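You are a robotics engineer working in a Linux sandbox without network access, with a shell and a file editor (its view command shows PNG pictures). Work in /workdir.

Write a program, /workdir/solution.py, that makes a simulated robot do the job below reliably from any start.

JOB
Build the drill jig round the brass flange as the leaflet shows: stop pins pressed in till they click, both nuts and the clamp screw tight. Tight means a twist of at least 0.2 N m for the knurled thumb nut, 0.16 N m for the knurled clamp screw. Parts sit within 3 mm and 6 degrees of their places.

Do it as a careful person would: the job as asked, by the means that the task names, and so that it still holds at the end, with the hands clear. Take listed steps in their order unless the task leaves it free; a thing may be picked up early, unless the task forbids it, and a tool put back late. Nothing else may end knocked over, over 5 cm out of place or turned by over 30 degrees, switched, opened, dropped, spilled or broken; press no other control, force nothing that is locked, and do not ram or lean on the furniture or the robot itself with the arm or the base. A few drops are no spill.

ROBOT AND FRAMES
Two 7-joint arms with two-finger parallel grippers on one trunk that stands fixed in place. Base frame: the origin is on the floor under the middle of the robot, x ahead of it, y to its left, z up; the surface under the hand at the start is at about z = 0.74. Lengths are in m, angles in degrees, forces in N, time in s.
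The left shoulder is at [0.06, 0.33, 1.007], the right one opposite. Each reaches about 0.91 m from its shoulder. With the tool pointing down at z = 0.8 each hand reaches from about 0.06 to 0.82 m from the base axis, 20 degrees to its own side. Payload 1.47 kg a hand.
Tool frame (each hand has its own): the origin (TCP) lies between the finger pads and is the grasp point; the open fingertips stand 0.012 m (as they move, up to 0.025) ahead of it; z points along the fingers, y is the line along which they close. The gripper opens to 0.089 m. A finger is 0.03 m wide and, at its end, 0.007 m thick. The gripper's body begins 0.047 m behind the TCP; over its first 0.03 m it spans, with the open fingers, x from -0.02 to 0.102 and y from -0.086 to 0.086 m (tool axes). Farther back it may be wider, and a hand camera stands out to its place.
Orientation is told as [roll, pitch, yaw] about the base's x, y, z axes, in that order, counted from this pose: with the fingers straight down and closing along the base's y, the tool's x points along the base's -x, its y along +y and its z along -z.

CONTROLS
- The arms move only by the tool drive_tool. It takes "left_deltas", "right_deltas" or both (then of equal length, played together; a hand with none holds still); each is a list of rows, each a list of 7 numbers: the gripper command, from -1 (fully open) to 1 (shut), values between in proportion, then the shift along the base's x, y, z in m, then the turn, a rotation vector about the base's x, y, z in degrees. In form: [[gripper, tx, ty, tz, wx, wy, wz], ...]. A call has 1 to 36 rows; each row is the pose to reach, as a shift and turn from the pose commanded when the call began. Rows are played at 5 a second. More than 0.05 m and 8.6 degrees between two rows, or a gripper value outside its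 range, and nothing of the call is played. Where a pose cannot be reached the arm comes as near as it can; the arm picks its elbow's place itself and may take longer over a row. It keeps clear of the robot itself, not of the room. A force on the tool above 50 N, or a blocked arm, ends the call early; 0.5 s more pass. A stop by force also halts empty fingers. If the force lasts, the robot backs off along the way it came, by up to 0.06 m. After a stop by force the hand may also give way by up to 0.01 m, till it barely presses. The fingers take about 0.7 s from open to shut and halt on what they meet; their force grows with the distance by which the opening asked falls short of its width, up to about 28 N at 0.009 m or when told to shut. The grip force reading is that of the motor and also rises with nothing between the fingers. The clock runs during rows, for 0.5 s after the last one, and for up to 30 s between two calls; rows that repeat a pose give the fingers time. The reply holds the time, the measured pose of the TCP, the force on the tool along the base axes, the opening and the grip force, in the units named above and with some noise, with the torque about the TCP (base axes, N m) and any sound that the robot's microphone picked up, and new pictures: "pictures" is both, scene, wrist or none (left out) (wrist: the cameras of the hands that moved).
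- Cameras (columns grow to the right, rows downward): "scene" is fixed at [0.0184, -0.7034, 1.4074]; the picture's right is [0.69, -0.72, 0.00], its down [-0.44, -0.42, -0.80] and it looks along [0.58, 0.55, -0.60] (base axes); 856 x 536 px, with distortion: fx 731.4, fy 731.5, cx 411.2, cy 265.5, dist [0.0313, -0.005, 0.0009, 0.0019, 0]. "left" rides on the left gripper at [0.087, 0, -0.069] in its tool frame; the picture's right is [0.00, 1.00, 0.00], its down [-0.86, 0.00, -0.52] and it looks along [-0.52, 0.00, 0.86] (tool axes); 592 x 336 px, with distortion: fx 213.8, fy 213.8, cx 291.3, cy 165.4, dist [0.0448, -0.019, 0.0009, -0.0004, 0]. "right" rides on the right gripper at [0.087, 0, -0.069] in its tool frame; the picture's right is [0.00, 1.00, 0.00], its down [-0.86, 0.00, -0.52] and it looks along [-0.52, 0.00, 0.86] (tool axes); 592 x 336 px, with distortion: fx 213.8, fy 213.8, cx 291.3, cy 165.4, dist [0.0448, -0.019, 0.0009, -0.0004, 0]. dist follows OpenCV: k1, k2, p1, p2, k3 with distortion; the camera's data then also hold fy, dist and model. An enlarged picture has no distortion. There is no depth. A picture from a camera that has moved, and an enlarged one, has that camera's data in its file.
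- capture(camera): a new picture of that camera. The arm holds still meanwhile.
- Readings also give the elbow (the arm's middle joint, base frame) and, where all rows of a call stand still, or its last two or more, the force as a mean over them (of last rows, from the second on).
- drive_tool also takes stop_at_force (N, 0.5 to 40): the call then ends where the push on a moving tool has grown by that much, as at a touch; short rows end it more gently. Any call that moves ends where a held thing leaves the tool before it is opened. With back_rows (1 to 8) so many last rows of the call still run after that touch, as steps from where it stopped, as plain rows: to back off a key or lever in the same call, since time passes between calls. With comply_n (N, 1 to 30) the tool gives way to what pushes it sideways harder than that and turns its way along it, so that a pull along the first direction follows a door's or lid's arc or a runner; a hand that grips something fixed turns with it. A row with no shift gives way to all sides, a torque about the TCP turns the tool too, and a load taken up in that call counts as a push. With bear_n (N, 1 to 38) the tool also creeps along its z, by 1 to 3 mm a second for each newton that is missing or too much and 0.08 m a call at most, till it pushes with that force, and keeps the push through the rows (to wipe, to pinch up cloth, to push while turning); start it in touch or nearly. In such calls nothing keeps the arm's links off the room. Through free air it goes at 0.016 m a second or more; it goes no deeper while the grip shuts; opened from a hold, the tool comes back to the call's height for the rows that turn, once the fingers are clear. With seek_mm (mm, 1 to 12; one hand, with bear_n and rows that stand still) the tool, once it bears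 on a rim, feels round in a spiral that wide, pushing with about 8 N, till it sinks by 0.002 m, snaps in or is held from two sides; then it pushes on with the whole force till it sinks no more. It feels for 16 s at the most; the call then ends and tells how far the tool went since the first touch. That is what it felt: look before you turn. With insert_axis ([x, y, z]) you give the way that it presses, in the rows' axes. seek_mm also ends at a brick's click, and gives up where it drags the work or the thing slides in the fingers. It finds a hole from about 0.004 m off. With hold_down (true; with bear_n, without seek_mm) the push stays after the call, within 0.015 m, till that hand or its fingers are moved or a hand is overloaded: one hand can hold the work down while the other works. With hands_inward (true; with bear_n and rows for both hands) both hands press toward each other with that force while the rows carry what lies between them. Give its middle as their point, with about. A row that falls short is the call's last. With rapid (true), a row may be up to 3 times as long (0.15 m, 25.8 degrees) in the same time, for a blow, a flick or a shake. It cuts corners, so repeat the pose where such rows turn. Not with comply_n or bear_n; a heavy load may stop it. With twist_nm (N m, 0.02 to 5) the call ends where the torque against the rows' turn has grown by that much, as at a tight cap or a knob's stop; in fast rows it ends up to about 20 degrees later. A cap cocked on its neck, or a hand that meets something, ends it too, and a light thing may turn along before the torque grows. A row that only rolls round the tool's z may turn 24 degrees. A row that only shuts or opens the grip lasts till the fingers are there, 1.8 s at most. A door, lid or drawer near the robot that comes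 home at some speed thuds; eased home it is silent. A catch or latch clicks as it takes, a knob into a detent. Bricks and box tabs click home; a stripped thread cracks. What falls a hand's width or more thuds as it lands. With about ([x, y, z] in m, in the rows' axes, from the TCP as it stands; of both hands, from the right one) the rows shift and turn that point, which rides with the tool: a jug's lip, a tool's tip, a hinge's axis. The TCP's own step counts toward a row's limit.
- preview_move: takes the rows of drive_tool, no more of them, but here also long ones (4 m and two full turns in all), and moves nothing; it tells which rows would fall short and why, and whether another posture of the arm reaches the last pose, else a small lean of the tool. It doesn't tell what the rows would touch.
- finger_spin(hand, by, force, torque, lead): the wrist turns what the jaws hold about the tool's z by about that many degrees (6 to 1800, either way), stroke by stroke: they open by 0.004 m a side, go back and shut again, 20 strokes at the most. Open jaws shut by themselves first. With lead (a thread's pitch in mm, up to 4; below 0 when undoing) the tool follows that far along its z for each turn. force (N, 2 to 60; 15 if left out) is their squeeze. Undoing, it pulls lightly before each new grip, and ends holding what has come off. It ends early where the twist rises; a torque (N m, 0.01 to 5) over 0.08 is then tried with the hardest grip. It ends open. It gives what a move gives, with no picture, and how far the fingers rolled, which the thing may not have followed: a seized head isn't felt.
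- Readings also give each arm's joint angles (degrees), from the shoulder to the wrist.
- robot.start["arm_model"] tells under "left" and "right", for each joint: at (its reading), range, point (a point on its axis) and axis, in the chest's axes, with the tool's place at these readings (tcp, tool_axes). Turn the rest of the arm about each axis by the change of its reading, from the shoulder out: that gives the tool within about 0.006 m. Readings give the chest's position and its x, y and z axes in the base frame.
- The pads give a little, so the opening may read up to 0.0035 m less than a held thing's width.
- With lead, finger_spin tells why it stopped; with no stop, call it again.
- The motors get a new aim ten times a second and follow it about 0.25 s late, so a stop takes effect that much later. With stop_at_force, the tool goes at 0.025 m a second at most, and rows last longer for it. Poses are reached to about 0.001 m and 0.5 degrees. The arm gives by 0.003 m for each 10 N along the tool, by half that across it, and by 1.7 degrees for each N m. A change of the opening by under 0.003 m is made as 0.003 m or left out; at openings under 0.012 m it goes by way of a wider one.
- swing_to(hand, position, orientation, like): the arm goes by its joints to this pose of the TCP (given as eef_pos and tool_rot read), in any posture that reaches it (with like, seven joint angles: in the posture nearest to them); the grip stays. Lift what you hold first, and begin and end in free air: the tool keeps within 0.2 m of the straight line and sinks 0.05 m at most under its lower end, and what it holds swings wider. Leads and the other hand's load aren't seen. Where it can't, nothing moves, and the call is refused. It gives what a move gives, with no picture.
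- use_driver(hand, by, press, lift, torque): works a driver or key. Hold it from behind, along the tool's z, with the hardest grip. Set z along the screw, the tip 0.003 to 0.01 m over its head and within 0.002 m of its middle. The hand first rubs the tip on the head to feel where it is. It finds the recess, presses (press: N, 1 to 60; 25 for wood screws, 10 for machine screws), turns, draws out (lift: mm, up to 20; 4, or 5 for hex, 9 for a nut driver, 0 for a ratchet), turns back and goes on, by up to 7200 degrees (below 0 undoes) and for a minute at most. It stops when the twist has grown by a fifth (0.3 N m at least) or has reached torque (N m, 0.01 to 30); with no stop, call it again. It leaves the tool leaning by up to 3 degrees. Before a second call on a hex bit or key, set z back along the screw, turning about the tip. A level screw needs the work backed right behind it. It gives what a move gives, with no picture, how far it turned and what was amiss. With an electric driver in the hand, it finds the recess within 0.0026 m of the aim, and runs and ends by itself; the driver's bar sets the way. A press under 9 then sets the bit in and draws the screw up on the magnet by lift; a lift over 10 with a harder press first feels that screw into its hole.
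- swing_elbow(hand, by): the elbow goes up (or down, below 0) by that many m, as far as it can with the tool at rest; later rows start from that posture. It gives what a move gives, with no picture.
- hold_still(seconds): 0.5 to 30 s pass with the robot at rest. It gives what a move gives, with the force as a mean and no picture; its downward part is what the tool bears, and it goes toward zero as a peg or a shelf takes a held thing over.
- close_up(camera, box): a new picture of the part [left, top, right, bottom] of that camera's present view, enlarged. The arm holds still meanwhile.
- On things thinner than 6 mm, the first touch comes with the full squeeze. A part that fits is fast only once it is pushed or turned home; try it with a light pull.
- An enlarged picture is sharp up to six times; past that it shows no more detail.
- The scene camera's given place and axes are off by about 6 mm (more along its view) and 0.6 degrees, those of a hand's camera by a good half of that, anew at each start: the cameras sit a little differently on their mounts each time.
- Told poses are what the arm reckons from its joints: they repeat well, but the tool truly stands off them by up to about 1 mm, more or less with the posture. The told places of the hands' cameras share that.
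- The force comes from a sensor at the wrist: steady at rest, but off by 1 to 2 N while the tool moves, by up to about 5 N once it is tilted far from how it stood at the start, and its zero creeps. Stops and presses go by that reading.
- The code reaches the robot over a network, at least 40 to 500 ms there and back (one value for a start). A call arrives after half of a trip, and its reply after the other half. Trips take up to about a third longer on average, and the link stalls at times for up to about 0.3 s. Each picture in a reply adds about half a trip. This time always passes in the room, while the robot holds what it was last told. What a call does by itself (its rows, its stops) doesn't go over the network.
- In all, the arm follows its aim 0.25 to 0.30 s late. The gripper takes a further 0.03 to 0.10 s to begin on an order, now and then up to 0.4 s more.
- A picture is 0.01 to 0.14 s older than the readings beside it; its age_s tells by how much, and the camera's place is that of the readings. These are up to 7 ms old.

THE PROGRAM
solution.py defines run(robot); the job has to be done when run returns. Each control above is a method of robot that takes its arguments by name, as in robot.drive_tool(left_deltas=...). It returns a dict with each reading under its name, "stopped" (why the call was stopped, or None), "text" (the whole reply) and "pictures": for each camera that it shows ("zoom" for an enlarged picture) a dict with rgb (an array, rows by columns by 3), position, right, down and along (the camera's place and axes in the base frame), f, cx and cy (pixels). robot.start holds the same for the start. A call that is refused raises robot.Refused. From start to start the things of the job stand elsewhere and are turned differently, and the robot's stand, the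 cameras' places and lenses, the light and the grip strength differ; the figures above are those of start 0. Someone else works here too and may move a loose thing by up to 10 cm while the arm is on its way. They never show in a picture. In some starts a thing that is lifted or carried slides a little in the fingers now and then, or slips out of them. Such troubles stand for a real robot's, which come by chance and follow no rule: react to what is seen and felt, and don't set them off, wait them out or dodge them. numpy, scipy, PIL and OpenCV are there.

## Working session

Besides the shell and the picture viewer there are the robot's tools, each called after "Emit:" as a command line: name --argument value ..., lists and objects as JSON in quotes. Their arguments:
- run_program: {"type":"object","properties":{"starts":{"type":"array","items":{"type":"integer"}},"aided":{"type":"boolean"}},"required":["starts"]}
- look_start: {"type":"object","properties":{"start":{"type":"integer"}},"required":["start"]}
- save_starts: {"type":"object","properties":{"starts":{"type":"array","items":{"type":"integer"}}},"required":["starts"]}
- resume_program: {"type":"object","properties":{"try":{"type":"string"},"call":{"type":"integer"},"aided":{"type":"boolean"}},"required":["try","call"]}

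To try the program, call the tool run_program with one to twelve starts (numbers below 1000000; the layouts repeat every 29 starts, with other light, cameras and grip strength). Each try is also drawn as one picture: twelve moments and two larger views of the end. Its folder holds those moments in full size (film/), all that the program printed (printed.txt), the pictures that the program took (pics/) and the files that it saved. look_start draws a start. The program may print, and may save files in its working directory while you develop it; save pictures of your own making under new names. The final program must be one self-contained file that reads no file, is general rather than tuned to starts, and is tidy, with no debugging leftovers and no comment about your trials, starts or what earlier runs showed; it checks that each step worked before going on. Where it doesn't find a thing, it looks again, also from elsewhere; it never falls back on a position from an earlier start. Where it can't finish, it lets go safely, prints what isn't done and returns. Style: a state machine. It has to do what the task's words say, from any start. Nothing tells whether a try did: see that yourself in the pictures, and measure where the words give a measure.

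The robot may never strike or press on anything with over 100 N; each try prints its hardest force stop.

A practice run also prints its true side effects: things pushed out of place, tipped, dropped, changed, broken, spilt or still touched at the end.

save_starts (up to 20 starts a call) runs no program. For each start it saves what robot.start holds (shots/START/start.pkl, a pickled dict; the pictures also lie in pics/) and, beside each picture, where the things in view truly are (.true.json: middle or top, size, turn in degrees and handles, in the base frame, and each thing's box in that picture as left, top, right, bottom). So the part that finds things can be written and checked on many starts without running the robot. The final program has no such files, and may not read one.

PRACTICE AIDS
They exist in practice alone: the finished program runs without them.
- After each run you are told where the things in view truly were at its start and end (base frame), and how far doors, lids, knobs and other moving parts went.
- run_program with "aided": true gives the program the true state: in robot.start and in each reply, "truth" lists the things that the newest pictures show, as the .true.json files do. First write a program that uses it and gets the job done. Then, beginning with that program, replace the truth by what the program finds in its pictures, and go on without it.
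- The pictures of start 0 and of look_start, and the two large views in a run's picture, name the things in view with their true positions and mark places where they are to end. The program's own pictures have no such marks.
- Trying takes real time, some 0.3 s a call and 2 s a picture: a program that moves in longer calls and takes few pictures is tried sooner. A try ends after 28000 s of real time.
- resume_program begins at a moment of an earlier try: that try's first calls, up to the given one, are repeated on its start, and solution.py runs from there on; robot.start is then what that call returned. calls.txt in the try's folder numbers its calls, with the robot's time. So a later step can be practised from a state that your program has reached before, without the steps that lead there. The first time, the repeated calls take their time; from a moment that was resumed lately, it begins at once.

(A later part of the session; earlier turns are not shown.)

View /workdir/tmp/a.png

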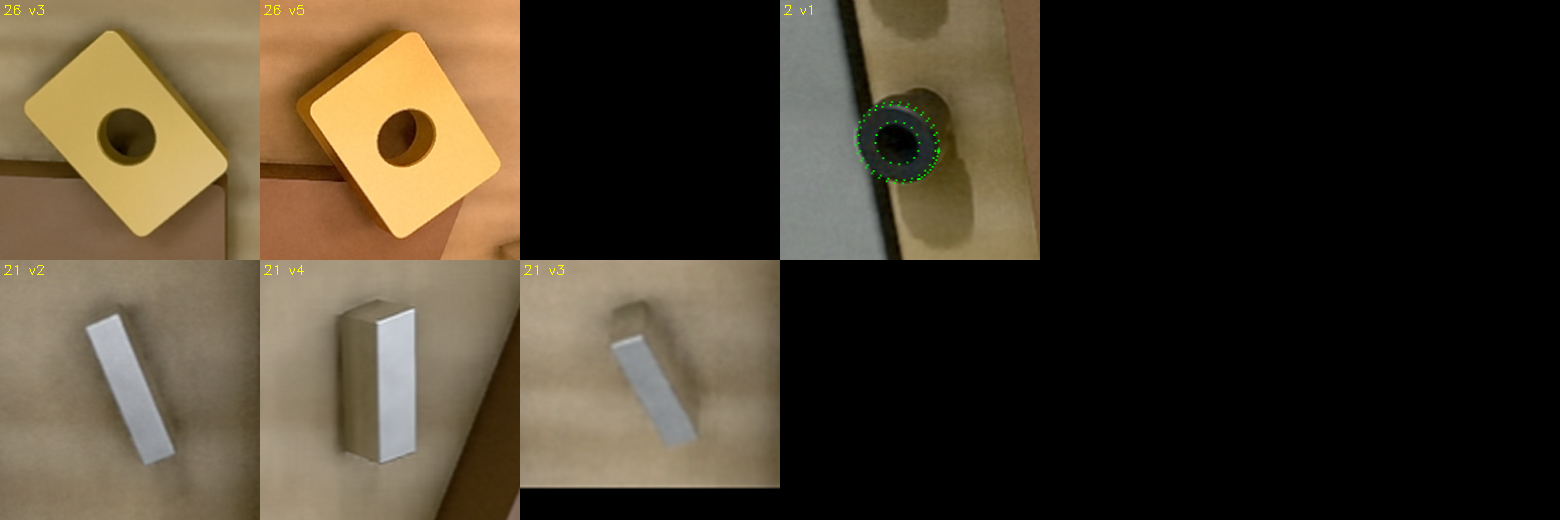

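```bash
cd /workdir; wc -l src/*.py; cat src/00_head.py src/10_geometry.py src/15_shapes.py
```

```text
    11 src/00_head.py
   275 src/10_geometry.py
   129 src/15_shapes.py
   211 src/20_vision.py
   347 src/30_detect.py
   205 src/40_arm.py
   295 src/50_plan.py
   108 src/60_bench.py
   545 src/70_job.py
  2126 total
"""Builds the drill jig round the brass flange, in the order of the leaflet."""

import contextlib
import functools
import itertools

import cv2
import numpy as np
from scipy.spatial.transform import Rotation

cv2.setNumThreads(1)

# ---------------------------------------------------------------- poses and solids

MM = 0.001
UP = np.array([0.0, 0.0, 1.0])


def unit(v):
    v = np.asarray(v, float)
    return v / max(np.linalg.norm(v), 1e-12)


def turn(axis, degrees):
    return cv2.Rodrigues(unit(axis) * np.radians(degrees))[0]


def rotvec(rotation):
    return Rotation.from_matrix(rotation).as_rotvec()


def pose(position=(0, 0, 0), rotation=None):
    out = np.eye(4)
    out[:3, 3] = position
    if rotation is not None:
        out[:3, :3] = rotation
    return out


def flat_pose(position, yaw):
    return pose(position, turn(UP, yaw))


def inverse(T):
    return pose(-T[:3, :3].T @ T[:3, 3], T[:3, :3].T)


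def apply(T, points):
    return np.asarray(points) @ T[:3, :3].T + T[:3, 3]


def shifted(T, shift):
    return pose(T[:3, 3] + shift, T[:3, :3])


def nudged(T, twist, about):
    """T turned by the rotation vector twist[3:] about a point, then shifted by twist[:3]."""
    R = cv2.Rodrigues(np.asarray(twist[3:], float))[0]
    return pose(R @ (T[:3, 3] - about) + about + twist[:3], R @ T[:3, :3])


def angle(a, b):
    return float(np.degrees(np.arccos(np.clip(unit(a) @ unit(b), -1, 1))))


def turn_between(a, b):
    return float(np.degrees(np.linalg.norm(rotvec(b[:3, :3] @ a[:3, :3].T))))


def yaw_of(T):
    return float(np.degrees(np.arctan2(T[1, 0], T[0, 0])))


def wrapped(degrees, period=360.0):
    return (degrees + period / 2) % period - period / 2


def frame(z, x):
    """The rotation with this z axis whose x axis lies nearest to x."""
    z = unit(z)
    y = np.cross(z, x)
    y = unit(y if np.linalg.norm(y) > 1e-6 else np.cross(z, [0.3, 0.9, 0.1]))
    return np.column_stack([np.cross(y, z), y, z])


class Solid:
    """An upright cylinder (half = 0, 0) or a box with rounded corners, in its shape's frame."""

    def __init__(self, at, half, radius, low, high):
        self.at, self.half = np.array(at, float), np.array(half, float)
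        self.radius, self.low, self.high = radius, low, high

    def skin(self, step):
        """Points that cover the solid, about a step apart."""
        cores, normals, _ = contour(self.half, self.radius, step, max(1, int(1.6 * self.radius / step)))
        ring = cores + self.radius * normals
        levels = np.linspace(self.low, self.high, int((self.high - self.low) / step) + 2)
        layers = [(ring, z) for z in levels]
        for scale in np.arange(0, 1, step / (self.half.min() + self.radius)):
            layers += [(ring[::2] * scale, self.low), (ring[::2] * scale, self.high)]
        return np.vstack([np.column_stack([xy + self.at, np.full(len(xy), z)]) for xy, z in layers])

    def corners(self, grow):
        """Points whose hull is the solid."""
        cores, normals, _ = contour(self.half, self.radius, np.inf, 3)
        ring = cores + (self.radius + grow) * normals + self.at
        return np.vstack([np.column_stack([ring, np.full(len(ring), z)]) for z in (self.low - grow, self.high + grow)])

    def entry(self, origin, rays, grow=0.0):
        """Where origin + t * ray first enters the solid; infinite for a miss."""
        rays = np.where(np.abs(rays) < 1e-12, 1e-12, rays)
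        o = origin[:2] - self.at
        a, b = (self.low - grow - origin[2]) / rays[:, 2], (self.high + grow - origin[2]) / rays[:, 2]
        near, far = np.minimum(a, b), np.maximum(a, b)
        if self.half.any():
            half = self.half + self.radius + grow
            a, b = (-half - o) / rays[:, :2], (half - o) / rays[:, :2]
            near, far = np.maximum(near, np.minimum(a, b).max(1)), np.minimum(far, np.maximum(a, b).min(1))
        else:
            square = (rays[:, :2] ** 2).sum(1)
            middle = -(rays[:, :2] @ o) / square
            spread = middle ** 2 - (o @ o - (self.radius + grow) ** 2) / square
            root = np.sqrt(np.maximum(spread, 0))
            near = np.maximum(near, middle - root)
            far = np.where(spread > 0, np.minimum(far, middle + root), -np.inf)
        return np.where((near < far) & (near > 0), near, np.inf)


def contour(half, radius, step, arc):
    """Points round a rounded rectangle: their cores, their outward normals and the lengths they stand for."""
    cores, normals, lengths = [], [], []
    for quarter, signs in enumerate([(1, 1), (-1, 1), (-1, -1), (1, -1)]):
        corner = np.array(half, float) * signs
        for a in (quarter + (np.arange(arc) + 0.5) / arc) * np.pi / 2:
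            cores.append(corner)
            normals.append((np.cos(a), np.sin(a)))
            lengths.append(radius * np.pi / 2 / arc)
        a = (quarter + 1) * np.pi / 2
        span = 2 * half[quarter % 2]
        count = int(np.ceil(span / step))
        for k in range(count):
            cores.append(corner + np.array([-np.sin(a), np.cos(a)]) * span * (k + 0.5) / count)
            normals.append((np.cos(a), np.sin(a)))
            lengths.append(span / count)
    return np.array(cores), np.array(normals), np.array(lengths)


class Shape:
    """A thing's edges, as sample points with the faces on both sides, and the solids that fill it.

    It is described in mm, with z up from the middle of its foot.
    """

    def __init__(self, step=2.0):
        self.step, self.solids, self.rows = step, [], []

    def add_edge(self, points, tangents, face_a, face_b, smooth):
        count = len(points)
        columns = [np.broadcast_to(v, (count, 3)) for v in (np.asarray(points) * MM, tangents, face_a, face_b)]
        self.rows.append(np.column_stack(columns + [np.full(count, float(smooth))]))

    def add_ring(self, radius, z, below, above, half=(0, 0), at=(0, 0)):
        """A level edge between two faces, each given by its normal as (outward, upward)."""
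        cores, normals, lengths = contour(half, radius, self.step, max(3, int(1.6 * radius / self.step)))
        keep = lengths > 0.25 * self.step if any(half) else lengths > 0
        cores, normals = cores[keep], normals[keep]
        ones = np.ones((len(cores), 1))
        self.add_edge(np.hstack([cores + at + radius * normals, z * ones]),
                      np.hstack([-normals[:, 1:], normals[:, :1], 0 * ones]),
                      np.hstack([below[0] * normals, below[1] * ones]),
                      np.hstack([above[0] * normals, above[1] * ones]), False)

    def body(self, profile, half=(0, 0), at=(0, 0), foot=True):
        """A body swept from (radius, z) corners, listed upward, round a point or round a rectangle."""
        corners = np.array(profile, float)
        steps = np.diff(corners, axis=0)
        faces = [(0, -1)] + [unit((dz, -dr)) for dr, dz in steps] + [(0, 1)]
        for k, (radius, z) in enumerate(corners):
            if foot or k:
                self.add_ring(radius, z, faces[k], faces[k + 1], half, at)
        for k, (dr, dz) in enumerate(steps):
            if dz > 0:
                radius = corners[k:k + 2, 0].min()
                self.solids.append(Solid(np.array(at) * MM, np.array(half) * MM, radius * MM,
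                                         corners[k, 1] * MM, corners[k + 1, 1] * MM))
            if dz > 2.5:
                self.add_flank(corners[k], corners[k + 1], faces[k + 1], half, at)
        return self

    def add_flank(self, low, high, face, half, at):
        """The lines along a side, of which a view shows those that form its outline."""
        sharp = low[0] < 1.0
        arc = 1 if sharp else 6 if any(half) else 24
        count = int(np.ceil((high[1] - low[1]) / self.step))
        radius, z = (low + np.outer((np.arange(count) + 0.5) / count, high - low)).T
        slope = unit(high - low)
        for k in range(4 * arc):
            before, a, after = (k + np.array([0, 0.5, 1])) * np.pi / 2 / arc
            out = np.array([np.cos(a), np.sin(a)])
            points = np.column_stack([np.array(half) * np.sign(out) + at + np.outer(radius, out), z])
            sides = [(face[0] * np.cos(b), face[0] * np.sin(b), face[1]) for b in (before, after)]
            self.add_edge(points, (*(slope[0] * out), slope[1]), *sides, not sharp)

    def mark(self, radius, z, half=(0, 0), at=(0, 0), facing=1):
        """The rim of a hole or a label on a level face."""
        self.add_ring(radius, z, (0, facing), (0, facing), half, at)
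        return self

    def hole(self, radius, chamfer, z, half=(0, 0), at=(0, 0)):
        """Both rims of a chamfered hole in a top face."""
        self.add_ring(radius, z - chamfer, (-1, 0), (-0.75, 0.66), half, at)
        return self.mark(radius + chamfer, z, half, at)

    def block(self, at, half, low, high, radius=0.0):
        """A solid without edges to look for."""
        self.solids.append(Solid(np.array(at) * MM, np.array(half) * MM, radius * MM, low * MM, high * MM))
        return self

    def packed(self):
        self.table = np.array([[*s.at, *s.half, s.radius, s.low, s.high] for s in self.solids]).T[:, :, None]
        x, y, half_x, half_y, radius, low, high = self.table
        self.low = np.array([(x - half_x - radius).min(), (y - half_y - radius).min(), low.min()])
        self.high = np.array([(x + half_x + radius).max(), (y + half_y + radius).max(), high.max()])
        self.middle = (self.low + self.high) / 2
        self.reach = float(np.linalg.norm(self.high - self.middle))
        self.round = not self.table[:4].any()
        return self

    def done(self):
        self.packed()
        self.skin = np.vstack([solid.skin(2 * self.step * MM) for solid in self.solids])
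        rows = np.vstack(self.rows)
        self.points, self.tangents, self.face_a, self.face_b = (rows[:, k:k + 3] for k in (0, 3, 6, 9))
        self.smooth = rows[:, 12] > 0
        self.sunk = np.maximum(-self.distance(self.points), 0)
        return self

    def distance(self, points):
        x, y, half_x, half_y, radius, low, high = self.table
        qx, qy = np.abs(points[:, 0] - x) - half_x, np.abs(points[:, 1] - y) - half_y
        side = np.hypot(np.maximum(qx, 0), np.maximum(qy, 0)) + np.minimum(np.maximum(qx, qy), 0) - radius
        cap = np.maximum(low - points[:, 2], points[:, 2] - high)
        return (np.hypot(np.maximum(side, 0), np.maximum(cap, 0)) + np.minimum(np.maximum(side, cap), 0)).min(0)

    def entry(self, origin, rays, grow=0.0):
        return np.min([solid.entry(origin, rays, grow) for solid in self.solids], axis=0)

    def seen_from(self, eye):
        """The indices of the edge samples that show from a point in the shape's frame."""
        rays = self.points - eye
        a, b = (rays * self.face_a).sum(1) < 0, (rays * self.face_b).sum(1) < 0
        index = np.flatnonzero(np.where(self.smooth, a != b, a | b))
        allowance = 2.5 * self.sunk[index] / np.linalg.norm(rays[index], axis=1)
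        return index[self.entry(eye, rays[index], -0.3 * MM) + allowance > 1]


class Thing:
    """A shape somewhere in the room."""

    def __init__(self, kind, T, shape=None, score=0.0):
        self.kind, self.T, self.score = kind, np.array(T), score
        self.shape = shape or SHAPES[kind]

    @property
    def middle(self):
        return apply(self.T, self.shape.middle)

    @property
    def axis(self):
        return self.T[:3, 2]

    def at(self, T):
        return Thing(self.kind, T, self.shape, self.score)

    @property
    def skin(self):
        return apply(self.T, self.shape.skin)

    def gap(self, points, enough):
        """The least distance of the points from the thing, or `enough` if it is larger."""
        local = apply(inverse(self.T), points)
        local = local[((local > self.shape.low - enough) & (local < self.shape.high + enough)).all(1)]
        return min(enough, self.shape.distance(local).min()) if len(local) else enough

    def entry(self, origin, rays, grow=0.0):
        return self.shape.entry(apply(inverse(self.T), origin), rays @ self.T[:3, :3], grow)

# ---------------------------------------------------------------- the kit and the hand

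TABLE = 0.74
FULL_OPENING = 0.089


def base_shape():
    shape = Shape().body([(4.5, 0), (4.5, 17.6), (4.1, 18)], (80.5, 45.5))
    shape.mark(0, 18.3, (78, 4.85), (0, -42)).hole(6.3, 0.8, 18)
    for side in (-1, 1):
        shape.hole(0, 0.8, 18, (20.5, 5.5), (0, 19.55 * side)).hole(4.15, 0.8, 18, at=(20 * side, 34.9))
        shape.body([(4, 18), (4, 72)], at=(66 * side, 0), foot=False).mark(3, 80, at=(66 * side, 0))
        shape.block((66 * side, 0), (0, 0), 72, 80, radius=3.9)
    return shape.done()


def plate_shape():
    shape = Shape().body([(5, 0), (5, 10)], (75, 23)).hole(4.2, 0.8, 10)
    for side in (-1, 1):
        shape.hole(4.5, 0.8, 10, at=(66 * side, 0))
        shape.hole(7.8, 0.8, 10, at=(26 * side, 13)).hole(7.8, 0.8, 10, at=(26 * side, -13))
    return shape.done()


def board(half_width, height):
    return Shape(6.0).body([(5, 0), (5, height)], (140, half_width - 5))


def rack_shape():
    """The rack of another job, with its dies and upright tools, and the box beyond it."""
    shape = board(50, 26).mark(22.5, 42, at=(-55, 0)).block((-72, 0), (20, 0), 26, 44, radius=25)
    for x, heights in ((3, (76, 80)), (60, (80, 113)), (118, (137, 121))):
        for y, height in zip((-26, 26), heights):
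            shape.block((x, y), (0, 0), 26, height, radius=11)
    return shape.block((0, 170), (145, 82), 0, 45).done()


def turned(profile, bore=0.0):
    shape = Shape(1.0).body(profile)
    if bore:
        shape.mark(bore, profile[-1][1]).mark(bore, 0, facing=-1)
    return shape.done()


SHAPES = {
    'base': base_shape(),
    'low tray': board(60, 18).done(),
    'high tray': board(60, 22).done(),
    'rack': rack_shape(),
    'leaflet': Shape().block((149, 0), (149, 212), -90, 2).packed(),
    'rest': Shape().block((0, 0), (58, 32), -16, 0).packed(),
    'bar': Shape(1.0).body([(0.3, 0), (0.3, 16)], (19.7, 4.7)).done(),
    'spigot': turned([(4.9, 0), (5.9, 1), (5.9, 10), (12, 10), (12, 27.5), (9.5, 30)]),
    'pin': turned([(2.9, 0), (3.9, 1), (3.9, 10), (6, 10), (6, 36.5), (4.5, 38)]),
    'flange': Shape().body([(5, 0), (5, 15.5), (4.5, 16)], (35, 23)).hole(12.5, 1, 16).done(),
    'pad': turned([(12, 0), (12, 5), (16, 5), (16, 13), (15, 14)]),
    'pillar': turned([(10, 0), (10, 39.6), (9.6, 40)], 4.3),
    'plate': plate_shape(),
    'washer': turned([(11.85, 0), (11.85, 4)], 4.4),
    'nut': turned([(8, 0), (8, 10), (14, 10), (14, 20)]),
    'bush': turned([(6.2, 0), (7.5, 1.3), (7.5, 18), (10.5, 18), (10.5, 27.2), (9.7, 28)], 5.5),
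    'screw': turned([(2.8, 0), (3.8, 1.3), (3.8, 13), (7, 13), (7, 26), (14, 26), (14, 36)]),
}


def leaflet_at(foot):
    """A leaflet that leans back from the middle of its foot."""
    return Thing('leaflet', foot @ pose(rotation=turn((0, 1, 0), -58)))


def fingertip(opening):
    """How far the fingertips stand ahead of the TCP; they swing on links of 55 mm."""
    return np.sqrt(0.055 ** 2 - (opening / 2 - 0.009) ** 2) - 0.030


@functools.lru_cache(maxsize=None)
def hand_of_opening(millimetres):
    pad, tip = millimetres / 2, fingertip(millimetres * MM) / MM
    shape = Shape()
    for side in (-1, 1):
        for half_x, inner, outer, root, end in [(16.3, 0, 7, 40, 0), (6.5, 7, 12.5, 40, 9.5), (14, 3, 17, 46, 40),
                                                (14, 0, 23, 53, 46), (14, -4, 32, 61, 53), (8, -8, 44, 84, 61)]:
            shape.block((0, side * (pad + (inner + outer) / 2)), (half_x, (outer - inner) / 2), tip - root, tip - end)
    shape.block((0, 0), (14, 42), -75, -48, radius=10).block((0, 0), (14, 34), -150, -75, radius=20)
    shape.block((-42, 0), (13, 22), -130, -78).block((92, 0), (20, 16), -100, -64).block((55, 0), (25, 6), -125, -90)
    shape.block((0, 0), (0, 0), -280, -150, radius=48)
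    shape.skin = np.vstack([solid.skin(3 * MM if solid.high > -0.04 else 9 * MM) for solid in shape.solids])
    return shape.packed()


def hand_at(tool, opening):
    return Thing('hand', tool, hand_of_opening(int(round(opening / MM))))


# How each kind can rest on a level surface: the turns (axis, degrees) from standing upright.
X_AXIS, Y_AXIS = (1, 0, 0), (0, 1, 0)
RESTS = {
    'base': [(UP, 0)],
    'bar': [(UP, 0), (X_AXIS, 90), (Y_AXIS, 90)],
    'spigot': [(UP, 0), (Y_AXIS, 90), (Y_AXIS, 180)],
    'pin': [(Y_AXIS, 90), (UP, 0), (Y_AXIS, 180)],
    'flange': [(UP, 0), (X_AXIS, 90)],
    'pad': [(UP, 0), (Y_AXIS, 180)],
    'pillar': [(UP, 0), (Y_AXIS, 90)],
    'plate': [(UP, 0)],
    'washer': [(UP, 0)],
    'nut': [(UP, 0), (Y_AXIS, 180), (Y_AXIS, 59)],
    'bush': [(UP, 0), (Y_AXIS, 80), (Y_AXIS, 180)],
    'screw': [(Y_AXIS, 90), (Y_AXIS, 69), (Y_AXIS, 180)],
}
REVERSIBLE = {'bar', 'flange', 'pillar', 'washer'}


def stood_on(thing, level):
    return thing.at(shifted(thing.T, (level - thing.skin[:, 2].min()) * UP))


def resting(part, place, level, yaw):
    """The part laid on a level surface in the rest that is nearest to how it lies now, then turned by a yaw."""
    up = part.T[2, :3]
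    rests = [turn(*rest)[2] for rest in RESTS[part.kind]]
    if part.shape.round:
        rests = [np.array([*(np.hypot(*rest[:2]) * unit(up[:2] + 1e-9)), rest[2]]) for rest in rests]
    if part.kind in ('bar', 'flange'):
        rests += [-rest for rest in rests]
    rest = part.T[:3, :3] @ max(rests, key=lambda rest: rest @ up)
    R = turn(UP, yaw) @ turn(np.cross(rest, UP), angle(rest, UP)) @ part.T[:3, :3]
    return stood_on(part.at(pose((*place, 0) - R @ part.shape.middle, R)), level)
```

```bash
cd /workdir; cat src/20_vision.py
```

```text
# ---------------------------------------------------------------- measuring things in pictures

COARSE, FINE = (3, 2), (1.5, 1, 0.6, 0.4)


class View:
    """An enlarged picture of a hand's camera, which sits a little off the place that is told."""

    def __init__(self, picture, corrections, side, hand):
        self.rgb, self.f = picture['rgb'], float(picture['f'])
        self.centre = np.array([picture['cx'], picture['cy']], float)
        self.size = np.array(self.rgb.shape[1::-1])
        u, _, v = np.linalg.svd(np.column_stack([picture['right'], picture['down'], picture['along']]))
        self.told = pose(picture['position'], u @ v)
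        self.corrections, self.side, self.hand = corrections, side, hand
        self.smoothed = cv2.GaussianBlur(np.sqrt(self.rgb.astype(np.float32) + 4), (0, 0), 0.7)

    @property
    def camera(self):
        return self.told @ self.corrections[self.side]

    def project(self, points):
        local = apply(inverse(self.camera), points)
        return local[..., :2] / np.maximum(local[..., 2:], 1e-6) * self.f + self.centre

    def rays(self, pixels):
        flat = (np.asarray(pixels, float) - self.centre) / self.f
        return np.concatenate([flat, np.ones_like(flat[..., :1])], axis=-1) @ self.camera[:3, :3].T

    def on_level(self, pixels, z):
        eye, rays = self.camera[:3, 3], self.rays(pixels)
        return eye + rays * (z - eye[2]) / np.minimum(rays[..., 2:], -1e-3)

    def scale(self, point):
        """Pixels for each metre at a point."""
        return self.f / max(apply(inverse(self.camera), point)[2], 0.02)

    def holds(self, pixels, margin=0.0):
        return ((pixels >= margin) & (pixels <= self.size - 1 - margin)).all(-1)

    def sees(self, thing):
        return self.holds(self.project(thing.middle), -0.6 * thing.shape.reach * self.scale(thing.middle))

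    def unblocked(self, points, blockers):
        eye = self.camera[:3, 3]
        free = np.ones(len(points), bool)
        if len(points):
            rays = points - eye
            line = unit(rays.mean(0))
            width = np.linalg.norm(np.cross(rays, line), axis=1).max()
            for other in blockers:
                if np.linalg.norm(np.cross(other.middle - eye, line)) < other.shape.reach + width:
                    free &= other.entry(eye, rays, -0.3 * MM) > 1
            if (apply(inverse(self.hand.T), eye + 0.12 * line)[0] < 0.03 + width):
                free &= self.hand.entry(eye, rays, 0.3 * MM) > 1
        return free

    def outline(self, thing, blockers=(), margin=3.0):
        """The edge samples of a thing that should show: their indices, pixels and normals in the picture."""
        index = thing.shape.seen_from(apply(inverse(thing.T), self.camera[:3, 3]))
        points = apply(thing.T, thing.shape.points[index])
        pixels = self.project(points)
        keep = self.holds(pixels, margin)
        keep[keep] = self.unblocked(points[keep], blockers)
        index, points, pixels = index[keep], points[keep], pixels[keep]
        along = self.project(points + 1e-4 * thing.shape.tangents[index] @ thing.T[:3, :3].T) - pixels
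        along /= np.maximum(np.linalg.norm(along, axis=1, keepdims=True), 1e-9)
        return index, pixels, along @ np.array([[0.0, 1.0], [-1.0, 0.0]])

    def contrast(self, pixels, normals, reach):
        """The change of colour across lines through the pixels, in half-pixel steps out to a reach."""
        offsets = np.arange(-np.ceil(reach) - 1, np.ceil(reach) + 1.01, 0.5)
        line = pixels[:, None] + offsets[None, :, None] * normals[:, None]
        along = normals[:, None, ::-1] * [1, -1]
        profile = sum(cv2.remap(self.smoothed, (line + k * along).astype(np.float32), None, cv2.INTER_LINEAR,
                                borderMode=cv2.BORDER_REPLICATE) for k in (-2, -1, 0, 1, 2)) / 5
        return offsets[1:-1], np.linalg.norm(profile[:, 2:] - profile[:, :-2], axis=2)


def stitched(tiles):
    """One picture from overlapping enlargements that were taken from the same place."""
    f = tiles[0]['f']
    corners = np.array([[(np.array(corner) - (tile['cx'], tile['cy'])) * f / tile['f']
                         for corner in ((0, 0), np.array(tile['rgb'].shape[1::-1]) - 1)] for tile in tiles])
    low, high = corners[:, 0].min(0), corners[:, 1].max(0)
    size = (high - low).astype(int)
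    total = np.zeros((size[1], size[0], 4), np.float32)
    for tile, (first, _) in zip(tiles, corners):
        rows, columns = (np.minimum(np.arange(n), np.arange(n)[::-1]) + 0.01 for n in tile['rgb'].shape[:2])
        weights = np.minimum.outer(rows, columns)[..., None].astype(np.float32)
        weighted = np.dstack([tile['rgb'] * weights, weights])
        warp = np.column_stack([np.eye(2) * f / tile['f'], first - low])
        total += cv2.warpAffine(weighted, warp, size, borderMode=cv2.BORDER_REPLICATE)
    return dict(tiles[0], rgb=(total[..., :3] / total[..., 3:]).round().astype(np.uint8), cx=-low[0], cy=-low[1])


class Matches:
    """The edges of a picture that lie nearest to the expected edges of a thing, within a reach in metres."""

    def __init__(self, view, thing, reach, blockers=()):
        self.view, self.scale = view, view.scale(thing.middle)
        self.reach = max(2.0, reach * self.scale)
        index, pixels, self.normals = view.outline(thing, blockers)
        self.points, self.count = thing.shape.points[index], len(index)
        self.targets, self.strength = pixels, np.zeros(self.count)
        if self.count:
            offsets, change = view.contrast(pixels, self.normals, self.reach)
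            inner = change[:, 1:-1]
            peaks = (inner >= change[:, :-2]) & (inner >= change[:, 2:]) & (inner > 0.12)
            rating = peaks * np.minimum(inner, 1.2) * np.exp(-0.5 * (offsets[1:-1] / (0.6 * self.reach)) ** 2)
            best, rows = rating.argmax(1) + 1, np.arange(self.count)
            a, b, c = (change[rows, best + k] for k in (-1, 0, 1))
            shift = offsets[best] + np.clip(0.25 * (a - c) / np.minimum(a - 2 * b + c, -1e-6), -0.5, 0.5)
            self.targets = pixels + shift[:, None] * self.normals
            self.strength = np.minimum(b / 0.6, 1.0) * (rating.max(1) > 0)

    def errors(self, T):
        """For a pose: the errors in pixels, their weights, the points, and each error's slope by its point."""
        camera, points = self.view.camera, apply(T, self.points)
        local = apply(inverse(camera), points)
        flat = local[:, :2] / local[:, 2:]
        errors = ((flat * self.view.f + self.view.centre - self.targets) * self.normals).sum(1)
        slopes = np.column_stack([self.normals, -(self.normals * flat).sum(1)]) * self.view.f / local[:, 2:]
        spread = max(0.5, 0.12 * MM * self.scale, self.reach / 5)
        weights = self.strength / (spread ** 2 + errors ** 2) * min(1.0, 60 / max(self.count, 1))
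        return errors, weights, points, slopes @ camera[:3, :3].T


def leeway(shifts, turns, axes=np.eye(3)):
    """How firmly a pose is believed, from its spread along three axes in mm and about them in degrees."""
    spread = np.concatenate([np.broadcast_to(shifts, 3) * MM, np.radians(np.broadcast_to(turns, 3))])
    both = np.kron(np.eye(2), axes)
    return both @ np.diag(spread ** -2.0) @ both.T


def departure(T, expected, shape):
    return np.concatenate([apply(T, shape.middle) - apply(expected, shape.middle),
                           cv2.Rodrigues(T[:3, :3] @ expected[:3, :3].T)[0].ravel()])


def fit(thing, views, reaches, belief, blockers=(), expected=None):
    """The thing moved so that its edges lie on those of the views; the reaches are in mm, coarse to fine."""
    expected = thing.T if expected is None else expected
    views = [view for view in views if view.sees(thing)]
    for reach in reaches:
        matches = [Matches(view, thing, reach * MM, blockers) for view in views]
        for _ in range(3):
            normal, pull = belief.copy(), belief @ departure(thing.T, expected, thing.shape)
            if thing.shape.round:
                normal[3:, 3:] += 1e6 * np.outer(thing.axis, thing.axis)
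            for match in matches:
                errors, weights, points, slopes = match.errors(thing.T)
                rows = np.hstack([slopes, np.cross(points - thing.middle, slopes)])
                normal += rows.T @ (rows * weights[:, None])
                pull += rows.T @ (errors * weights)
            thing = thing.at(nudged(thing.T, -np.linalg.solve(normal, pull), thing.middle))
    thing.score = support(thing, views, blockers)
    return thing


def best_fit(thing, views, belief, guesses, wider, blockers=()):
    """The thing fitted where it is expected or, if the views don't bear that out well, from other guessed poses."""
    seen = fit(thing, views, COARSE + FINE, belief, blockers)
    if seen.score > 0.65:
        return seen
    tried = sorted((fit(thing.at(T), views, (3, 2, 1), wider, blockers) for T in guesses), key=lambda other: -other.score)
    others = [fit(other, views, FINE, belief, blockers) for other in tried[:3]]
    return max([seen, *others], key=lambda other: other.score - 0.05 * (other is not seen))


def support(thing, views, blockers=()):
    """The share of a thing's visible edges that the views bear out."""
    found = total = 0.0
    for view in views:
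        match = Matches(view, thing, 0.6 * MM, blockers)
        errors = match.errors(thing.T)[0]
        found += (match.strength * np.exp(-0.5 * (errors / max(0.8, 0.25 * MM * match.scale)) ** 2)).sum()
        total += match.count
    return found / (total + 10)


def calibrate(base, views, reaches, settle_base):
    """Corrects the mount of the camera that took the views of the base, which stands flat on the table."""
    corrections, side = views[0].corrections, views[0].side
    firmness = leeway((20, 20, 0.3), (0.05, 0.05, 5)) if settle_base else leeway(1e-3, 1e-3)
    belief = np.zeros((12, 12))
    belief[:6, :6], belief[6:, 6:] = firmness, leeway((2.5, 2.5, 5), 0.4)
    expected = base.T
    for reach in reaches:
        matches = [Matches(view, base, reach * MM) for view in views]
        for _ in range(3):
            mount = corrections[side]
            normal = belief.copy()
            pull = belief @ np.concatenate([departure(base.T, expected, base.shape), mount[:3, 3], rotvec(mount[:3, :3])])
            for match in matches:
                errors, weights, points, slopes = match.errors(base.T)
                camera = match.view.camera
                local, own = apply(inverse(camera), points), slopes @ camera[:3, :3]
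                rows = np.hstack([slopes, np.cross(points - base.middle, slopes), -own, -np.cross(local, own)])
                weighted = rows.T * weights
                # The arm stands a little off its told place in each view, which is allowed for here.
                stray = weighted @ slopes @ np.linalg.inv(weighted[:3] @ slopes + np.eye(3) / (0.3 * MM) ** 2)
                weighted = weighted - stray @ weighted[:3]
                normal += weighted @ rows
                pull += weighted @ errors
            step = -np.linalg.solve(normal, pull)
            base = base.at(nudged(base.T, step[:6], base.middle))
            corrections[side] = mount @ nudged(np.eye(4), step[6:], np.zeros(3))
    base.score = support(base, views)
    return base
```

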